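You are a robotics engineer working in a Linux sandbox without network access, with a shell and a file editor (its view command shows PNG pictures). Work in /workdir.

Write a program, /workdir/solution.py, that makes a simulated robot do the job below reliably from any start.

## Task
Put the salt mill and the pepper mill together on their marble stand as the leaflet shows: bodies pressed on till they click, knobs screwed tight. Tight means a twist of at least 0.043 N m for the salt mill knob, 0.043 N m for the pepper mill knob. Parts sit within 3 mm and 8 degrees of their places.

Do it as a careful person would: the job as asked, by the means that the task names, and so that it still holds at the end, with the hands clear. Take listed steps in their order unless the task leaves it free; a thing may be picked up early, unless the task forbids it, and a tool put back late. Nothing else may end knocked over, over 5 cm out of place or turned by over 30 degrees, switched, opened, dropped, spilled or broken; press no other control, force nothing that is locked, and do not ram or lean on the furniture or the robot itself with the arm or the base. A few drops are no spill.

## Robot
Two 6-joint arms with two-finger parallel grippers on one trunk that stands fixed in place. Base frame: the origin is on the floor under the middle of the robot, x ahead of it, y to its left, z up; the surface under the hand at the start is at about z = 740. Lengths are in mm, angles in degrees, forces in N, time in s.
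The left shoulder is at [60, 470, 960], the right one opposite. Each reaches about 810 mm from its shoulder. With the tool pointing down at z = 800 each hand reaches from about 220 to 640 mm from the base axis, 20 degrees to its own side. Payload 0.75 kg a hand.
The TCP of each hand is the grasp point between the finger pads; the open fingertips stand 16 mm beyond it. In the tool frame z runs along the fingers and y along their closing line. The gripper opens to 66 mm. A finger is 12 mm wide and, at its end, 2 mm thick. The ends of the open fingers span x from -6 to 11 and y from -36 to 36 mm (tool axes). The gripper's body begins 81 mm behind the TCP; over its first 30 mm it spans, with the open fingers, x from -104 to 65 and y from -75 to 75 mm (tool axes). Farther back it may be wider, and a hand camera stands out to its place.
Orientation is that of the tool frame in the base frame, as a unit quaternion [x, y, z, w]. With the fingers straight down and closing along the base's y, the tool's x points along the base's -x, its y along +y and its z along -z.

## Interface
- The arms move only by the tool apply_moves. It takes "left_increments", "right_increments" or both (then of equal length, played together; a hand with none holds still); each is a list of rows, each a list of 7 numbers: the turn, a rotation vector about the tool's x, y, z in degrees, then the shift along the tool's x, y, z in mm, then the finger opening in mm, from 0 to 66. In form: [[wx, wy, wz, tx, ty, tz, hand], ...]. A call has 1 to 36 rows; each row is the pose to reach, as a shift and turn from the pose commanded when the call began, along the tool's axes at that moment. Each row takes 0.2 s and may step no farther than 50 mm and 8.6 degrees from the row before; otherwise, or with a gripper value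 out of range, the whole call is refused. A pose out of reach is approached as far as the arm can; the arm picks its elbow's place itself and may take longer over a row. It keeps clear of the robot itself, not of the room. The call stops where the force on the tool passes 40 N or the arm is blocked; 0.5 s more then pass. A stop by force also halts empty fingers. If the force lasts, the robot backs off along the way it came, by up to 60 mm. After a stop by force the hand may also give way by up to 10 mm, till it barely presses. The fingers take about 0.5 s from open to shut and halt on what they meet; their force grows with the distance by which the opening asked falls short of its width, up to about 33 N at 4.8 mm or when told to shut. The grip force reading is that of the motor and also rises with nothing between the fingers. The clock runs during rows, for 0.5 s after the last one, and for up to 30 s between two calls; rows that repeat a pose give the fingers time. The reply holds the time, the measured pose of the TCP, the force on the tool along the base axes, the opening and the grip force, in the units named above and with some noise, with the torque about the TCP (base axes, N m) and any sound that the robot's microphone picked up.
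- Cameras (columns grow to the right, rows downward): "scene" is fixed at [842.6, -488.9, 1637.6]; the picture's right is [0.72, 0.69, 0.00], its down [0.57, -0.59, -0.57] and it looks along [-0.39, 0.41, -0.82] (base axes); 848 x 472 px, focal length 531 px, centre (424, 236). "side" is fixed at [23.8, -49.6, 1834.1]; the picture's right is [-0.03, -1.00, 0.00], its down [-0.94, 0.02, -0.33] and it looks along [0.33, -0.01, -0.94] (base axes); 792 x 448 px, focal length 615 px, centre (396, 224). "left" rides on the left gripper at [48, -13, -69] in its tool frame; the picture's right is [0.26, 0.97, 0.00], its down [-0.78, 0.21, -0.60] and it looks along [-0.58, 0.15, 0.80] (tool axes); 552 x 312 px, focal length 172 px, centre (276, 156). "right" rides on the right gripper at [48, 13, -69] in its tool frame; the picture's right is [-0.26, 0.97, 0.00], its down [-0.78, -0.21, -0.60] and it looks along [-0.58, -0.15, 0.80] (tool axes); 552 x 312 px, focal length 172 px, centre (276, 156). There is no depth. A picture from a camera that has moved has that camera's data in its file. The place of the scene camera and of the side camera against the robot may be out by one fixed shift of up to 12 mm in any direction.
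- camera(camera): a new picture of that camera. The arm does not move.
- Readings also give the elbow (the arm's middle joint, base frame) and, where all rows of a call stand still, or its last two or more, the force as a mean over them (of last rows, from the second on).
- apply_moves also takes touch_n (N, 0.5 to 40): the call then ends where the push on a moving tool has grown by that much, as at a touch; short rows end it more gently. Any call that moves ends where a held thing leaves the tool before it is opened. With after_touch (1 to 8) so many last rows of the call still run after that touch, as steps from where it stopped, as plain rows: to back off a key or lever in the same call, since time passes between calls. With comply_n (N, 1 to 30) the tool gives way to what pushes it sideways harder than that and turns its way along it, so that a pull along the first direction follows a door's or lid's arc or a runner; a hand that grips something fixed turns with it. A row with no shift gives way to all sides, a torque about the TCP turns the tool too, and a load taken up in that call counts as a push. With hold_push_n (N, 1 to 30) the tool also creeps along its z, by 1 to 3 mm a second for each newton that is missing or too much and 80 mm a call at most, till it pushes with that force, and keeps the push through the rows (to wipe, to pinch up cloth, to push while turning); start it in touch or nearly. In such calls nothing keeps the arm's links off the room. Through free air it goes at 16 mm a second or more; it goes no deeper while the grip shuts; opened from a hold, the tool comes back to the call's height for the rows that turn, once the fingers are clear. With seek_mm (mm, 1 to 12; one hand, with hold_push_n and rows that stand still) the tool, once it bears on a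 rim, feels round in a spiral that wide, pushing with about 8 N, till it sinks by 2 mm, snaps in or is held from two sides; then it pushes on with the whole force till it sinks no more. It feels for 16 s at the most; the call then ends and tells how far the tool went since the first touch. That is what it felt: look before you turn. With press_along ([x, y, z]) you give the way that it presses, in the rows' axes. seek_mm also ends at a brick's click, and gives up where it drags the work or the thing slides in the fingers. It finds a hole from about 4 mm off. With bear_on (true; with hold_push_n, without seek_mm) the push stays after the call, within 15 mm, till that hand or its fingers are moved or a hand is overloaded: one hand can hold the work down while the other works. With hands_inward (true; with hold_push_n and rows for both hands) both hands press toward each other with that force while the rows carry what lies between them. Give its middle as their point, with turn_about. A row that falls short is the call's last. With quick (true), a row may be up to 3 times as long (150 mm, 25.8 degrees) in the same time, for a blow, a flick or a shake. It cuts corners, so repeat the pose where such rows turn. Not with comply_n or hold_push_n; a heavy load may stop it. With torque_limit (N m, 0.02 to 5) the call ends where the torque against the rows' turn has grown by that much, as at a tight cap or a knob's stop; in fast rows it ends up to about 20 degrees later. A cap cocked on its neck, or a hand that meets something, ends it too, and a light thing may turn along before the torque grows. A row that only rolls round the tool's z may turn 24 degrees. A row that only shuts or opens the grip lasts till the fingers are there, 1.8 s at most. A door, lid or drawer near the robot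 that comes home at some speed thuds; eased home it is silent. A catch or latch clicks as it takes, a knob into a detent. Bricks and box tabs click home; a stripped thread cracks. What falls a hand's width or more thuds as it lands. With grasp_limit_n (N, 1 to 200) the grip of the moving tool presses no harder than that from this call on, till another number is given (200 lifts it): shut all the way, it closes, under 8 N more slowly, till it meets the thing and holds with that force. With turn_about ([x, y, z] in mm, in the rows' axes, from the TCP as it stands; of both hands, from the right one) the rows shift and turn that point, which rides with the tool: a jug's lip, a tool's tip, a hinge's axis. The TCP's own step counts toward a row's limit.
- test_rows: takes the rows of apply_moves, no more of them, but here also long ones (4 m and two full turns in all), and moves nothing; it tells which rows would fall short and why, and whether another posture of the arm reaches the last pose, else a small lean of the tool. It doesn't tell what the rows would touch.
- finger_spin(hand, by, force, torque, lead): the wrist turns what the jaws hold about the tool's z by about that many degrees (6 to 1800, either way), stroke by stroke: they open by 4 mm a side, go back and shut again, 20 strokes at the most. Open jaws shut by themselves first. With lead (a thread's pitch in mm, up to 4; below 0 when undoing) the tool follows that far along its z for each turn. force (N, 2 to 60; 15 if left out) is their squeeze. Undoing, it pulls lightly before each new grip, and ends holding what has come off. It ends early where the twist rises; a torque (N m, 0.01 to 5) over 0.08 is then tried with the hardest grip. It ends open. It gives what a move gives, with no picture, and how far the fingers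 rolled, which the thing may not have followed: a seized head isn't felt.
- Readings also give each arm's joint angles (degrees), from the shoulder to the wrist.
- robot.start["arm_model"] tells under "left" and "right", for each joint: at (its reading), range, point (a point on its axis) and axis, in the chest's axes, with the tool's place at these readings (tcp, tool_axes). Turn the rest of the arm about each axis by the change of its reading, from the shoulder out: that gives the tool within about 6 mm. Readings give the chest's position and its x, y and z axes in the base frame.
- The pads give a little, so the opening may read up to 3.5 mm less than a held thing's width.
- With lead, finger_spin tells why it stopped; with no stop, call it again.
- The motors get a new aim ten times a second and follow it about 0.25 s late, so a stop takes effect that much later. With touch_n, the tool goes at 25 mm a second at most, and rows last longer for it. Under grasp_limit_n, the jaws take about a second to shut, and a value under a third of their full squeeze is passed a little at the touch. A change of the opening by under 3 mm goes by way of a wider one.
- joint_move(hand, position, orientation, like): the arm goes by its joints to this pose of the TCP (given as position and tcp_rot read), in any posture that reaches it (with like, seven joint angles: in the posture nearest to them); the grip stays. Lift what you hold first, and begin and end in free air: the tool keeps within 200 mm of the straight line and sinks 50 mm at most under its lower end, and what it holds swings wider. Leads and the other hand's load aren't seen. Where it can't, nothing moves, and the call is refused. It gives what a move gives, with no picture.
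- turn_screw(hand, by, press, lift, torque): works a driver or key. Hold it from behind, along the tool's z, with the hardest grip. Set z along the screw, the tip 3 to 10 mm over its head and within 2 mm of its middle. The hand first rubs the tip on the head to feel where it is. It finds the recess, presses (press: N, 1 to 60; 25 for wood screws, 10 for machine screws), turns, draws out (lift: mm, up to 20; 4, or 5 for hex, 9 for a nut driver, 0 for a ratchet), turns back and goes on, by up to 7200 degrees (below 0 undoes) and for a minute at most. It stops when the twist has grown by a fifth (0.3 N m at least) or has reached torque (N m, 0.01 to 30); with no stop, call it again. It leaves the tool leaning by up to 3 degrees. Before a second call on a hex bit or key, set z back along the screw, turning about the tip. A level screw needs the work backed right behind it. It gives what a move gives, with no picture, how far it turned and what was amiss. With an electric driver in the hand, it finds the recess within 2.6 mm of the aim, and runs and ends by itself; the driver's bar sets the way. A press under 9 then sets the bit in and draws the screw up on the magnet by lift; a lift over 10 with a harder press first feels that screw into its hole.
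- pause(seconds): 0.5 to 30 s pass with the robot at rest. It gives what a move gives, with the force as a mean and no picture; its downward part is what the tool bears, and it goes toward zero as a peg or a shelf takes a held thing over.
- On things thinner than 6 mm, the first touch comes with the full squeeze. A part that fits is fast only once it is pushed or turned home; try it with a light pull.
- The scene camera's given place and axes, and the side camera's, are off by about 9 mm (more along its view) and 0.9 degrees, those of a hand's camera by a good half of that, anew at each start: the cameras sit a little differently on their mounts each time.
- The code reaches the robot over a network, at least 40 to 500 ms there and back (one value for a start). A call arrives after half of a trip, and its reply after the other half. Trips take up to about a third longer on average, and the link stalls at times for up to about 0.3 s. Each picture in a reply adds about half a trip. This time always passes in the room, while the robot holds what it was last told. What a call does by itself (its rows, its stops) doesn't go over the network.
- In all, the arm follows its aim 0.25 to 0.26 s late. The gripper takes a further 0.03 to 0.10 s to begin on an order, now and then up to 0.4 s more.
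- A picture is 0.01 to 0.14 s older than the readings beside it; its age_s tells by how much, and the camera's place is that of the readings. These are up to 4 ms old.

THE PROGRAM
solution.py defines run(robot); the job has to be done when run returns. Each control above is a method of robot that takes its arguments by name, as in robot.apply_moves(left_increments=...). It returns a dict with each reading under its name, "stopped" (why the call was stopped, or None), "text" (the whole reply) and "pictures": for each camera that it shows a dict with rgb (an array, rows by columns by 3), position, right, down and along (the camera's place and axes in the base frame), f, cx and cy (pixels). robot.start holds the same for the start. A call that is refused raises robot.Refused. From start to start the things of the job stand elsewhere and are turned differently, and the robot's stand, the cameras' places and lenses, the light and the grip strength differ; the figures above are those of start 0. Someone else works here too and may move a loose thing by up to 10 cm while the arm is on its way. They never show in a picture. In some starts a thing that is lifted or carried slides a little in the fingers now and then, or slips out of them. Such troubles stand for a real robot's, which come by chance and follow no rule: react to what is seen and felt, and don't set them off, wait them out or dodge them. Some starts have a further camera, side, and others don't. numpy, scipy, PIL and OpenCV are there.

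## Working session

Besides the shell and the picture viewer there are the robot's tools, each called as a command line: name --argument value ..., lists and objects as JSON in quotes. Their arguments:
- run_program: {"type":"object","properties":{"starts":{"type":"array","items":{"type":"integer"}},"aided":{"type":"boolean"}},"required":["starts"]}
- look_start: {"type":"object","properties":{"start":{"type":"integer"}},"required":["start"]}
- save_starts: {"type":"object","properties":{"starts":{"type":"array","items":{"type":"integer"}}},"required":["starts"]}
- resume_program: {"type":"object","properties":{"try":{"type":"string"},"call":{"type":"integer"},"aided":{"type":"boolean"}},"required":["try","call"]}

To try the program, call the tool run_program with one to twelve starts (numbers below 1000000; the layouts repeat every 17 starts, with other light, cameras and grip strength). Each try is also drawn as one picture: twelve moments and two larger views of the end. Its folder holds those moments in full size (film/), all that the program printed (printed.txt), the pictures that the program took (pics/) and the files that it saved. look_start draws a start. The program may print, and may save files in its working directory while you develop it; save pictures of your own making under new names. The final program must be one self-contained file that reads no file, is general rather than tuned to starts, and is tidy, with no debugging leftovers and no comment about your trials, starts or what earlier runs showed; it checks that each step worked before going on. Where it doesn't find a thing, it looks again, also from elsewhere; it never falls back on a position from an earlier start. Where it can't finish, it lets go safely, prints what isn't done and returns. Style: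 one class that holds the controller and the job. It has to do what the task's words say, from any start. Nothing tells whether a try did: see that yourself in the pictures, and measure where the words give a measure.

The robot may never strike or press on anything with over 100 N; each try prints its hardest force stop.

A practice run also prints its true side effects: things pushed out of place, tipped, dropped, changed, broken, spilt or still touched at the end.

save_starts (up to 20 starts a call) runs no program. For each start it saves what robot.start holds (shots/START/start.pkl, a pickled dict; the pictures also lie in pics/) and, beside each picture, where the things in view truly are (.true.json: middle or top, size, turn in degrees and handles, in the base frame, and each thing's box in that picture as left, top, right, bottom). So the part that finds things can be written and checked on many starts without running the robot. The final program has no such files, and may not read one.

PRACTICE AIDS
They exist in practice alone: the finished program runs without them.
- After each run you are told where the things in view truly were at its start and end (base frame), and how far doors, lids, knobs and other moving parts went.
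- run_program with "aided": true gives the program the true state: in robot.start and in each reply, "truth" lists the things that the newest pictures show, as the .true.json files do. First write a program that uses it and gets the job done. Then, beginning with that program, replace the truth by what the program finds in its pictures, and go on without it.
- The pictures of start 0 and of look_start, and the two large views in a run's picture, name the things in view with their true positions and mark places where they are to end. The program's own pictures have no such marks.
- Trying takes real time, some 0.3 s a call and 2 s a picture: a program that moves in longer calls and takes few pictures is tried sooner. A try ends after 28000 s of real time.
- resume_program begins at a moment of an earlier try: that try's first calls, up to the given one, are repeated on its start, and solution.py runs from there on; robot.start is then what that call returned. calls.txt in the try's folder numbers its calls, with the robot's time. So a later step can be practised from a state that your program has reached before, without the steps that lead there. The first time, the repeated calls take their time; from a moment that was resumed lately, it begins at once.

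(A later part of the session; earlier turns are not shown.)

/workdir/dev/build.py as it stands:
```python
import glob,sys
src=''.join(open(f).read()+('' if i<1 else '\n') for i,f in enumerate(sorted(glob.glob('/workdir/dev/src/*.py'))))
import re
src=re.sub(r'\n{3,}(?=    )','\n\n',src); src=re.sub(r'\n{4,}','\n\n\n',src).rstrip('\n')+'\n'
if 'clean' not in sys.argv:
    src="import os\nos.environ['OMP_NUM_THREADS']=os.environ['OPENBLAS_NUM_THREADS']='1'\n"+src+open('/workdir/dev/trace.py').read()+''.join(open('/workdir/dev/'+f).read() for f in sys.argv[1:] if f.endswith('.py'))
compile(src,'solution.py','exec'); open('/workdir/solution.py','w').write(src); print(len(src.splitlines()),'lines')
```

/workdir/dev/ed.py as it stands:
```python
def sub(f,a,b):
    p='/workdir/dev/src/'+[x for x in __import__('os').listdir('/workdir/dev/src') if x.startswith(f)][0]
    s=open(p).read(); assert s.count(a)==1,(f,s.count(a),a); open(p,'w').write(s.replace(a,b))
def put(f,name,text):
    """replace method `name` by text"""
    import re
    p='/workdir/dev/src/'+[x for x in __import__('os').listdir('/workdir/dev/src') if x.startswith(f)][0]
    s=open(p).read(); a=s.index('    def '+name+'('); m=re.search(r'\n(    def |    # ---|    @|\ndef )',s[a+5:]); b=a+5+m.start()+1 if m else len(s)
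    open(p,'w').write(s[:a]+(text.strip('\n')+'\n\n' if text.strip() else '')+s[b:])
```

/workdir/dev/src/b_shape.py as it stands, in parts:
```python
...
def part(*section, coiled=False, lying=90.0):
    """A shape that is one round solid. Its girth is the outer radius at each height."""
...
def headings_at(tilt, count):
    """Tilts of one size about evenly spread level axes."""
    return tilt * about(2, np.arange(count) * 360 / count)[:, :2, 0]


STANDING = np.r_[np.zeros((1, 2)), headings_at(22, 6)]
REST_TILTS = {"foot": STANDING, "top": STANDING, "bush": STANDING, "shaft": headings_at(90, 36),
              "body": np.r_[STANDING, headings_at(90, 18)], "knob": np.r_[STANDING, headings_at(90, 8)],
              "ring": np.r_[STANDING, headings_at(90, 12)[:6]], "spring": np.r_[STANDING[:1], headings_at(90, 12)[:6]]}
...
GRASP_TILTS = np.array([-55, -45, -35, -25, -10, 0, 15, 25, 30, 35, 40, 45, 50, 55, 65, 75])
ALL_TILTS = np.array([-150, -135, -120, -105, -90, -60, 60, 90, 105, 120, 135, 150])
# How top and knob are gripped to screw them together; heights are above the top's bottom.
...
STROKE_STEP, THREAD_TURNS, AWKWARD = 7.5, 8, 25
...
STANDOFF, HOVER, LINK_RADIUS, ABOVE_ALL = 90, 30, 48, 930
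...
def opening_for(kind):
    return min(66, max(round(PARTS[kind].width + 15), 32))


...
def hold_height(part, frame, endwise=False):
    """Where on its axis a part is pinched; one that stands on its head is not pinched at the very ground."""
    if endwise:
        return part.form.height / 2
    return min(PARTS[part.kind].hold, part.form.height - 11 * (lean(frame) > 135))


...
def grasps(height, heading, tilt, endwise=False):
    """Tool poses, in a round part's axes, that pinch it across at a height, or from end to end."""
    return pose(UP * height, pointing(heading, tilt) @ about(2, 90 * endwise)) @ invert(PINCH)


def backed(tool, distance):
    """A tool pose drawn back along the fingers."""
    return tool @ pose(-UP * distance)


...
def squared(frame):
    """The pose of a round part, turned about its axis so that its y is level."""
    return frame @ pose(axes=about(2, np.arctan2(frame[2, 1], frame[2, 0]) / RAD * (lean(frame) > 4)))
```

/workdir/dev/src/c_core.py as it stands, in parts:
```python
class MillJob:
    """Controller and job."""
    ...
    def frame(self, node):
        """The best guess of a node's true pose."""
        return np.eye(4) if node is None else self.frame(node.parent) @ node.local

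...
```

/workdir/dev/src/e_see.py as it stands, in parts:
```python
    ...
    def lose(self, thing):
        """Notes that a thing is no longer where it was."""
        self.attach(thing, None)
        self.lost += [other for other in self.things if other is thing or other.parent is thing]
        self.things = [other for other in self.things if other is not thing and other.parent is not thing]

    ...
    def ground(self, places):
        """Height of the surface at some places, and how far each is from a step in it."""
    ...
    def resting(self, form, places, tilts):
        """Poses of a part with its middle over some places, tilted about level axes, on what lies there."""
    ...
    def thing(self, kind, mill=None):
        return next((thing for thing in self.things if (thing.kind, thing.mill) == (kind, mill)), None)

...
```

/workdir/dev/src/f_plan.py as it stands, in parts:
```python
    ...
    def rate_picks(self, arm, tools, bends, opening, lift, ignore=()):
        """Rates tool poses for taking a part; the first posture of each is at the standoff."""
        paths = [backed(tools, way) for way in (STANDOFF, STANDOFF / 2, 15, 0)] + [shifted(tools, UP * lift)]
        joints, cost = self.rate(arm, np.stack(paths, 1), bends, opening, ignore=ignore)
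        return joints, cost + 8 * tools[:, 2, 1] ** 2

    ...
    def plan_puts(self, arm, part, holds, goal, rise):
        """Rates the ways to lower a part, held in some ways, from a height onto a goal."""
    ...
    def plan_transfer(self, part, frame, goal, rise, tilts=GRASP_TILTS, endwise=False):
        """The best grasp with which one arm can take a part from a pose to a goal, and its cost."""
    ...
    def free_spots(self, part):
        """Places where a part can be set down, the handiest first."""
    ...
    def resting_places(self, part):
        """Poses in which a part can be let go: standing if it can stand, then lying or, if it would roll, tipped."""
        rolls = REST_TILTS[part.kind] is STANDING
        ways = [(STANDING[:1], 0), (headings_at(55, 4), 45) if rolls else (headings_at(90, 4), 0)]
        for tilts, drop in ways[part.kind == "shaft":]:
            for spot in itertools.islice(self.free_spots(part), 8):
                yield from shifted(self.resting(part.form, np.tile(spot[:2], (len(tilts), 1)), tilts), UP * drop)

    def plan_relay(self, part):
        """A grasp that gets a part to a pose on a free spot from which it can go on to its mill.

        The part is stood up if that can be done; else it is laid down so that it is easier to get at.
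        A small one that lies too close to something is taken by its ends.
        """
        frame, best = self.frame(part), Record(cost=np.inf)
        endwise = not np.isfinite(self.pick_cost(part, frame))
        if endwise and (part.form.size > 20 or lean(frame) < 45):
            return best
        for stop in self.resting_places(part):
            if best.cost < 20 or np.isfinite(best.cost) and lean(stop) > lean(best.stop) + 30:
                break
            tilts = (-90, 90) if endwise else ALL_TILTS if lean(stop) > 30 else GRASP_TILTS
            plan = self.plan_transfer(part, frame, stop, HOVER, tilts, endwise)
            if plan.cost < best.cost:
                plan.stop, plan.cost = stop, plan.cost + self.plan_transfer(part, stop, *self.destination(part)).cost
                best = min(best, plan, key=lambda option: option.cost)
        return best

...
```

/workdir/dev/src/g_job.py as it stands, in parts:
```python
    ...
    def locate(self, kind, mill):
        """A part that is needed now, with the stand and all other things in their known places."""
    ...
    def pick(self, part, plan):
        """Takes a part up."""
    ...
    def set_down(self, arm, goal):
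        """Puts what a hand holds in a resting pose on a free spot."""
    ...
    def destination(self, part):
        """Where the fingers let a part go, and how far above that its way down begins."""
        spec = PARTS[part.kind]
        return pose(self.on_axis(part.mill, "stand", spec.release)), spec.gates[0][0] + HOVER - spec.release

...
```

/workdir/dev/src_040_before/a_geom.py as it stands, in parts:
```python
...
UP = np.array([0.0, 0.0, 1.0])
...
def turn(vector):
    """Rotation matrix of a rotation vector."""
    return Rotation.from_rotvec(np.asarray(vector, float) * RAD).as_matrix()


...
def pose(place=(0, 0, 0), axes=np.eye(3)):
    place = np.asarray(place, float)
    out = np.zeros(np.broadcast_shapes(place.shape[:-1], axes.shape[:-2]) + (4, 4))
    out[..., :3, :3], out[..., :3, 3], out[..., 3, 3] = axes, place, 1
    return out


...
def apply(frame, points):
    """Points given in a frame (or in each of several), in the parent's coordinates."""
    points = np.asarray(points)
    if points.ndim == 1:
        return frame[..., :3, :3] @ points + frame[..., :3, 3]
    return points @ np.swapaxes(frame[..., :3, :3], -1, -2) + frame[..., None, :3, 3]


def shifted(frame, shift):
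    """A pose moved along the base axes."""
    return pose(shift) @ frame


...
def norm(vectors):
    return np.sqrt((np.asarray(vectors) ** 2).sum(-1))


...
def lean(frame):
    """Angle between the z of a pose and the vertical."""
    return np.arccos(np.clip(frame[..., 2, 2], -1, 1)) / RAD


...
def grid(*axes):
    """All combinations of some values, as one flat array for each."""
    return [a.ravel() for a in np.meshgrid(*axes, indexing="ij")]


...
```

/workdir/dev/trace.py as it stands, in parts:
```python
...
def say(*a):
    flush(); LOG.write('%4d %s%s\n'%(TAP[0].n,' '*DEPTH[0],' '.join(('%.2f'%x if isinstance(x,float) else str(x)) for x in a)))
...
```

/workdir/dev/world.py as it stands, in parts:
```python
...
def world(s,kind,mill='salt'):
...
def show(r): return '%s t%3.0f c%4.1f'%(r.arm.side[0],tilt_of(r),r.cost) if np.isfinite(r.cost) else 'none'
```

```bash
cd /workdir/dev; cat > inject.py <<'EOF'

# ======== practice only: lets one pepper part fall so that the recovery is exercised ========
_fit=MillJob.fit
def test_drop(s,part,tilt):
    for spot in itertools.islice(s.free_spots(part),6):
        for goal in shifted(s.resting(part.form,np.tile(spot[:2],(4,1)),headings_at(tilt,4)),UP*45):
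            plan=s.plan_transfer(part,s.frame(part),goal,HOVER,ALL_TILTS)
            if plan.cost<20:
                s.pick(part,plan)
                with contextlib.suppress(RuntimeError): s.set_down(plan.arm,goal)
                if any(t is part for t in s.things) and not plan.arm.held: s.lose(part)
                raise RuntimeError('test drop')
def fit(s,kind,mill):
    if not hasattr(s,'test'):
        h=int(abs(s.robot.start['right_position'][0]*10+s.robot.start['left_position'][1]*10))
        s.test=[('top',125),('knob',60),('knob',125),None,('bush',125),('knob',60)][h%6]; say('TEST',s.test,os.getcwd())
    if s.test and (kind,mill)==(s.test[0],'pepper'):
        tilt,s.test=s.test[1],None
        test_drop(s,s.locate(kind,mill),tilt)
    return _fit(s,kind,mill)
MillJob.fit=fit
EOF
cat > t65.py <<'EOF'
from world import *
import time
for s in map(int,sys.argv[1:]):
  for kind in ('knob','top','bush'):
    j=world(s,kind,'pepper'); p=j.thing(kind,'pepper'); f0=p.local; txt='%d %s'%(s,kind)
    for spot in itertools.islice(j.free_spots(p),1):
        goal=shifted(j.resting(p.form,np.tile(spot[:2],(4,1)),headings_at(125,4)),UP*45)
        txt+=' drop '+str([round(j.plan_transfer(p,f0,g,HOVER,ALL_TILTS).cost) if np.isfinite(j.plan_transfer(p,f0,g,HOVER,ALL_TILTS).cost) else -1 for g in goal[:2]])
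        for tilt in ([[90,0],[0,90],[-90,0],[0,-90]] if kind=='knob' else [])+[[180,0]]:
            t0=time.time(); p.local=j.resting(p.form,spot[None,:2],np.array([tilt],float))[0]
            pl=j.plan_transfer(p,p.local,*j.destination(p)); txt+=' | %s %s'%(tilt,show(pl))
            if not pl.cost<AWKWARD:
                pl=j.plan_relay(p); txt+=' relay '+show(pl)+(' l%.0f'%lean(pl.stop) if np.isfinite(pl.cost) else '')+' %.0fs'%(time.time()-t0)
    print(txt,flush=True)
EOF
python build.py; export OMP_NUM_THREADS=1 OPENBLAS_NUM_THREADS=1; (timeout 500 python t65.py 0 6 > /tmp/a1.txt 2>&1 & timeout 500 python t65.py 8 14 > /tmp/a2.txt 2>&1; wait); cat /tmp/a1.txt /tmp/a2.txt
```

```text
2480 lines
Traceback (most recent call last):
  File "/workdir/dev/t65.py", line 5, in <module>
    j=world(s,kind,'pepper'); p=j.thing(kind,'pepper'); f0=p.local; txt='%d %s'%(s,kind)
                                                           ^^^^^^^
AttributeError: 'NoneType' object has no attribute 'local'
Traceback (most recent call last):
  File "/workdir/dev/t65.py", line 5, in <module>
    j=world(s,kind,'pepper'); p=j.thing(kind,'pepper'); f0=p.local; txt='%d %s'%(s,kind)
                                                           ^^^^^^^
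AttributeError: 'NoneType' object has no attribute 'local'
```

```bash
cd /workdir/dev; sed -i "s/p=j.thing(kind,'pepper'); f0=p.local;/p=j.thing(kind,'pepper') or j.new_thing(kind,pose([400,-420,740]),np.zeros(6),'pepper'); f0=p.local;/" t65.py; export OMP_NUM_THREADS=1 OPENBLAS_NUM_THREADS=1; (timeout 500 python t65.py 0 6 > /tmp/a1.txt 2>&1 & timeout 500 python t65.py 8 14 > /tmp/a2.txt 2>&1; wait); cat /tmp/a1.txt /tmp/a2.txt
```

```text
0 knob drop [-1, -1] | [90, 0] r t 65 c 3.3 | [0, 90] l t 75 c 4.9 | [-90, 0] l t 55 c 3.9 | [0, -90] l t 75 c 7.1 | [180, 0] none relay l t-135 c24.4 l90 94s
0 top drop [-1, -1] | [180, 0] none relay l t150 c22.4 l55 95s
0 bush drop [-1, -1] | [180, 0] none relay none 82s
6 knob drop [-1, -1] | [90, 0] r t 50 c 2.3 | [0, 90] r t 65 c 3.2 | [-90, 0] none relay r t 90 c 8.2 l90 9s | [0, -90] r t 55 c 4.0 | [180, 0] none relay r t135 c20.9 l90 103s
6 top drop [-1, -1] | [180, 0] none relay r t135 c16.9 l55 12s
6 bush drop [-1, -1] | [180, 0] none relay r t135 c19.5 l55 13s
8 knob drop [-1, -1] | [90, 0] r t 65 c 3.7 | [0, 90] l t 75 c 6.4 | [-90, 0] l t 50 c 3.3 | [0, -90] none relay r t 90 c 9.7 l90 20s | [180, 0] none relay l t-135 c22.5 l90 109s
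8 top drop [-1, -1] | [180, 0] none relay l t150 c21.9 l55 99s
8 bush drop [-1, -1] | [180, 0] none relay none 95s
14 knob drop [-1, -1] | [90, 0] r t 65 c 3.7 | [0, 90] l t 75 c 6.2 | [-90, 0] l t 50 c 3.3 | [0, -90] none relay r t 90 c 9.7 l90 19s | [180, 0] none relay r t-135 c24.0 l90 106s
```

```bash
cd /workdir/dev; cat > t66.py <<'EOF'
from world import *
s=int(sys.argv[1]); kind=sys.argv[2]
j=world(s,kind,'pepper'); p=j.thing(kind,'pepper')
spots=list(itertools.islice(j.free_spots(p),8)); print(np.array(spots))
tl=np.array([-150,-135,-120,105,120,127,135,143,150,165])
for spot in spots[:3]:
    p.local=fr=j.resting(p.form,spot[None,:2],np.array([[180,0.]]))[0]; h=hold_height(p,fr)
    heading,tilt,bend=grid(np.arange(0,360,15),tl,(1,-1))
    pin=apply(fr,UP*h); shallow=np.clip(10.5-pin[2]+j.ground(pin[None])[0][0],0,5)
    tools=backed(squared(fr)@grasps(h,heading,tilt),shallow)
    for arm in j.arms:
        c=j.rate_picks(arm,tools,bend,opening_for(kind),60)[1]; print(spot,arm.side,'pick',np.array([c[tilt==t].min() for t in tl]).clip(0,99).round())
for tip,drop in ((55,45),(55,70),(70,45),(70,25),(60,30)):
  for arm in j.arms[:1]:
    best=np.full(len(tl),99.)
    for spot in spots[:4]:
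        for g in shifted(j.resting(p.form,np.tile(spot[:2],(4,1)),headings_at(tip if tip<65 else 64,4)),UP*drop):
            if tip>=65: g=g@pose(axes=turn(np.cross(g[:3,:3].T@UP,UP)/norm(np.cross(g[:3,:3].T@UP,UP))*(tip-64)))
            pu=j.plan_puts(arm,p,backed(grasps(h,0,tl),shallow),g,HOVER); best=np.minimum(best,[pu.cost[pu.which==w].min() for w in range(len(tl))])
    print(tip,round(lean(g)),drop,arm.side,best.round(),flush=True)
EOF
export OMP_NUM_THREADS=1 OPENBLAS_NUM_THREADS=1; (timeout 500 python t66.py 0 bush > /tmp/a1.txt 2>&1 & timeout 500 python t66.py 8 top > /tmp/a2.txt 2>&1; wait); cat /tmp/a1.txt /tmp/a2.txt; grep -h "slipped" /workdir/runs/03[5-9]_*/printed.txt | sort | uniq -c
```

```text
[[ 340.   60.  740.]
 [ 380.  120.  752.]
 [ 300.  120.  740.]
 [ 420.   60.  740.]
 [ 300. -240.  740.]
 [ 300.    0.  740.]
 [ 300.  300.  740.]
 [ 460.  300.  752.]]
[340.  60. 740.] left pick [ 1.  3. 99. 99. 99. 99. 99.  2.  1.  1.]
[340.  60. 740.] right pick [ 1.  5. 99. 99. 99. 99. 99.  4.  1.  1.]
[380. 120. 752.] left pick [ 1.  1. 99. 99. 99. 99.  2.  1.  1.  1.]
[380. 120. 752.] right pick [ 2.  2. 99. 99. 99. 99.  3.  1.  2. 99.]
[300. 120. 740.] left pick [ 1.  5. 99. 99. 99. 99. 99.  1.  1.  1.]
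[300. 120. 740.] right pick [ 2. 99. 99. 99. 99. 99. 99.  3.  2.  4.]
55 55 45 left [99. 99. 99.  0.  1.  1.  3. 99. 99. 99.]
55 55 70 left [99. 99.  1.  0.  1.  1.  1.  1. 99. 99.]
70 70 45 left [99. 99.  0.  0.  0.  1.  1.  1.  3. 99.]
70 70 25 left [99. 99.  1.  0.  0.  1.  2. 99. 99. 99.]
60 60 30 left [99. 99. 99.  0.  1.  1. 99. 99. 99. 99.]
[[ 300.    0.  740.]
 [ 340.   60.  740.]
 [ 300.  -80.  740.]
 [ 380.  -80.  752.]
 [ 380. -260.  752.]
 [ 360.  280.  752.]
 [ 300. -240.  740.]
 [ 300.  240.  740.]]
[300.   0. 740.] left pick [ 0.  0. 99. 99. 99. 99. 99.  0.  0.  0.]
[300.   0. 740.] right pick [ 0.  1. 99. 99. 99. 99. 99.  0.  0.  0.]
[340.  60. 740.] left pick [ 0.  1. 99. 99. 99. 99. 99.  0.  0.  0.]
[340.  60. 740.] right pick [ 0.  1. 99. 99. 99. 99. 99.  0.  0.  0.]
[300. -80. 740.] left pick [ 2.  3. 99. 99. 99. 99. 99.  2.  2.  2.]
[300. -80. 740.] right pick [ 0.  1. 99. 99. 99. 99. 99.  0.  0.  0.]
55 55 45 left [99. 99.  1.  0.  1.  1.  1.  1.  2. 99.]
55 55 70 left [99.  1.  1.  0.  1.  1.  1.  1.  1. 99.]
70 70 45 left [99.  1.  0.  0.  0.  1.  1.  1.  1.  4.]
70 70 25 left [99. 99.  1.  0.  1.  1.  1.  1.  1. 99.]
60 60 30 left [99. 99.  1.  0.  1.  1.  1.  1.  5. 99.]
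      2 pepper body: the body slipped out of the fingers.
      1 pepper knob: the knob slipped out of the fingers.
      1 pepper ring: the ring slipped out of the fingers.
      1 pepper spring: the spring slipped out of the fingers.
      2 pepper top: the top slipped out of the fingers.
      2 salt foot: the foot slipped out of the fingers.
      1 salt knob: the knob slipped out of the fingers.
      2 salt top: the top slipped out of the fingers.
```

```bash
cd /workdir/dev; cat > e64.py <<'EOF'
from ed import *
sub('f_','''        rolls = REST_TILTS[part.kind] is STANDING
        ways = [(STANDING[:1], 0), (headings_at(55, 4), 45) if rolls else (headings_at(90, 4), 0)]
''','''        tipped, lying = [(headings_at(55, 4), drop) for drop in (45, 70)], [(headings_at(90, 4), 0)]
        ways = [(STANDING[:1], 0)] + (tipped if REST_TILTS[part.kind] is STANDING else lying)
''')
sub('f_','''        for stop in self.resting_places(part):
            if best.cost < 20 or''','''        enough = 28 if lean(frame) > 135 else 20
        for stop in self.resting_places(part):
            if best.cost < enough or''')
sub('b_','''105, 120, 135, 150])''','''105, 120, 135, 142, 150])''')
EOF
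python e64.py; sed -i 's/UP\*45/UP*70/' inject.py t65.py; sed -i 's/for g in goal\[:2\]/for g in goal/; s/for kind in (.knob.,.top.,.bush.)/for kind in ("top","bush")/' t65.py; python build.py; export OMP_NUM_THREADS=1 OPENBLAS_NUM_THREADS=1; (timeout 500 python t65.py 0 6 > /tmp/a1.txt 2>&1 & timeout 500 python t65.py 8 14 > /tmp/a2.txt 2>&1; wait); cat /tmp/a1.txt /tmp/a2.txt
```

```text
2481 lines
0 top drop [-1, -1, -1, -1] | [180, 0] none relay l t142 c18.4 l55 6s
0 bush drop [6, -1, -1, -1] | [180, 0] none relay l t142 c21.1 l55 100s
6 top drop [-1, -1, -1, -1] | [180, 0] none relay r t135 c16.9 l55 12s
6 bush drop [-1, -1, -1, -1] | [180, 0] none relay r t135 c19.5 l55 14s
8 top drop [-1, -1, -1, -1] | [180, 0] none relay r t142 c18.4 l55 14s
8 bush drop [-1, -1, -1, -1] | [180, 0] none relay l t142 c20.4 l55 21s
14 top drop [-1, -1, -1, -1] | [180, 0] none relay l t142 c17.8 l55 7s
14 bush drop [-1, -1, -1, -1] | [180, 0] none relay r t142 c24.0 l55 54s
```

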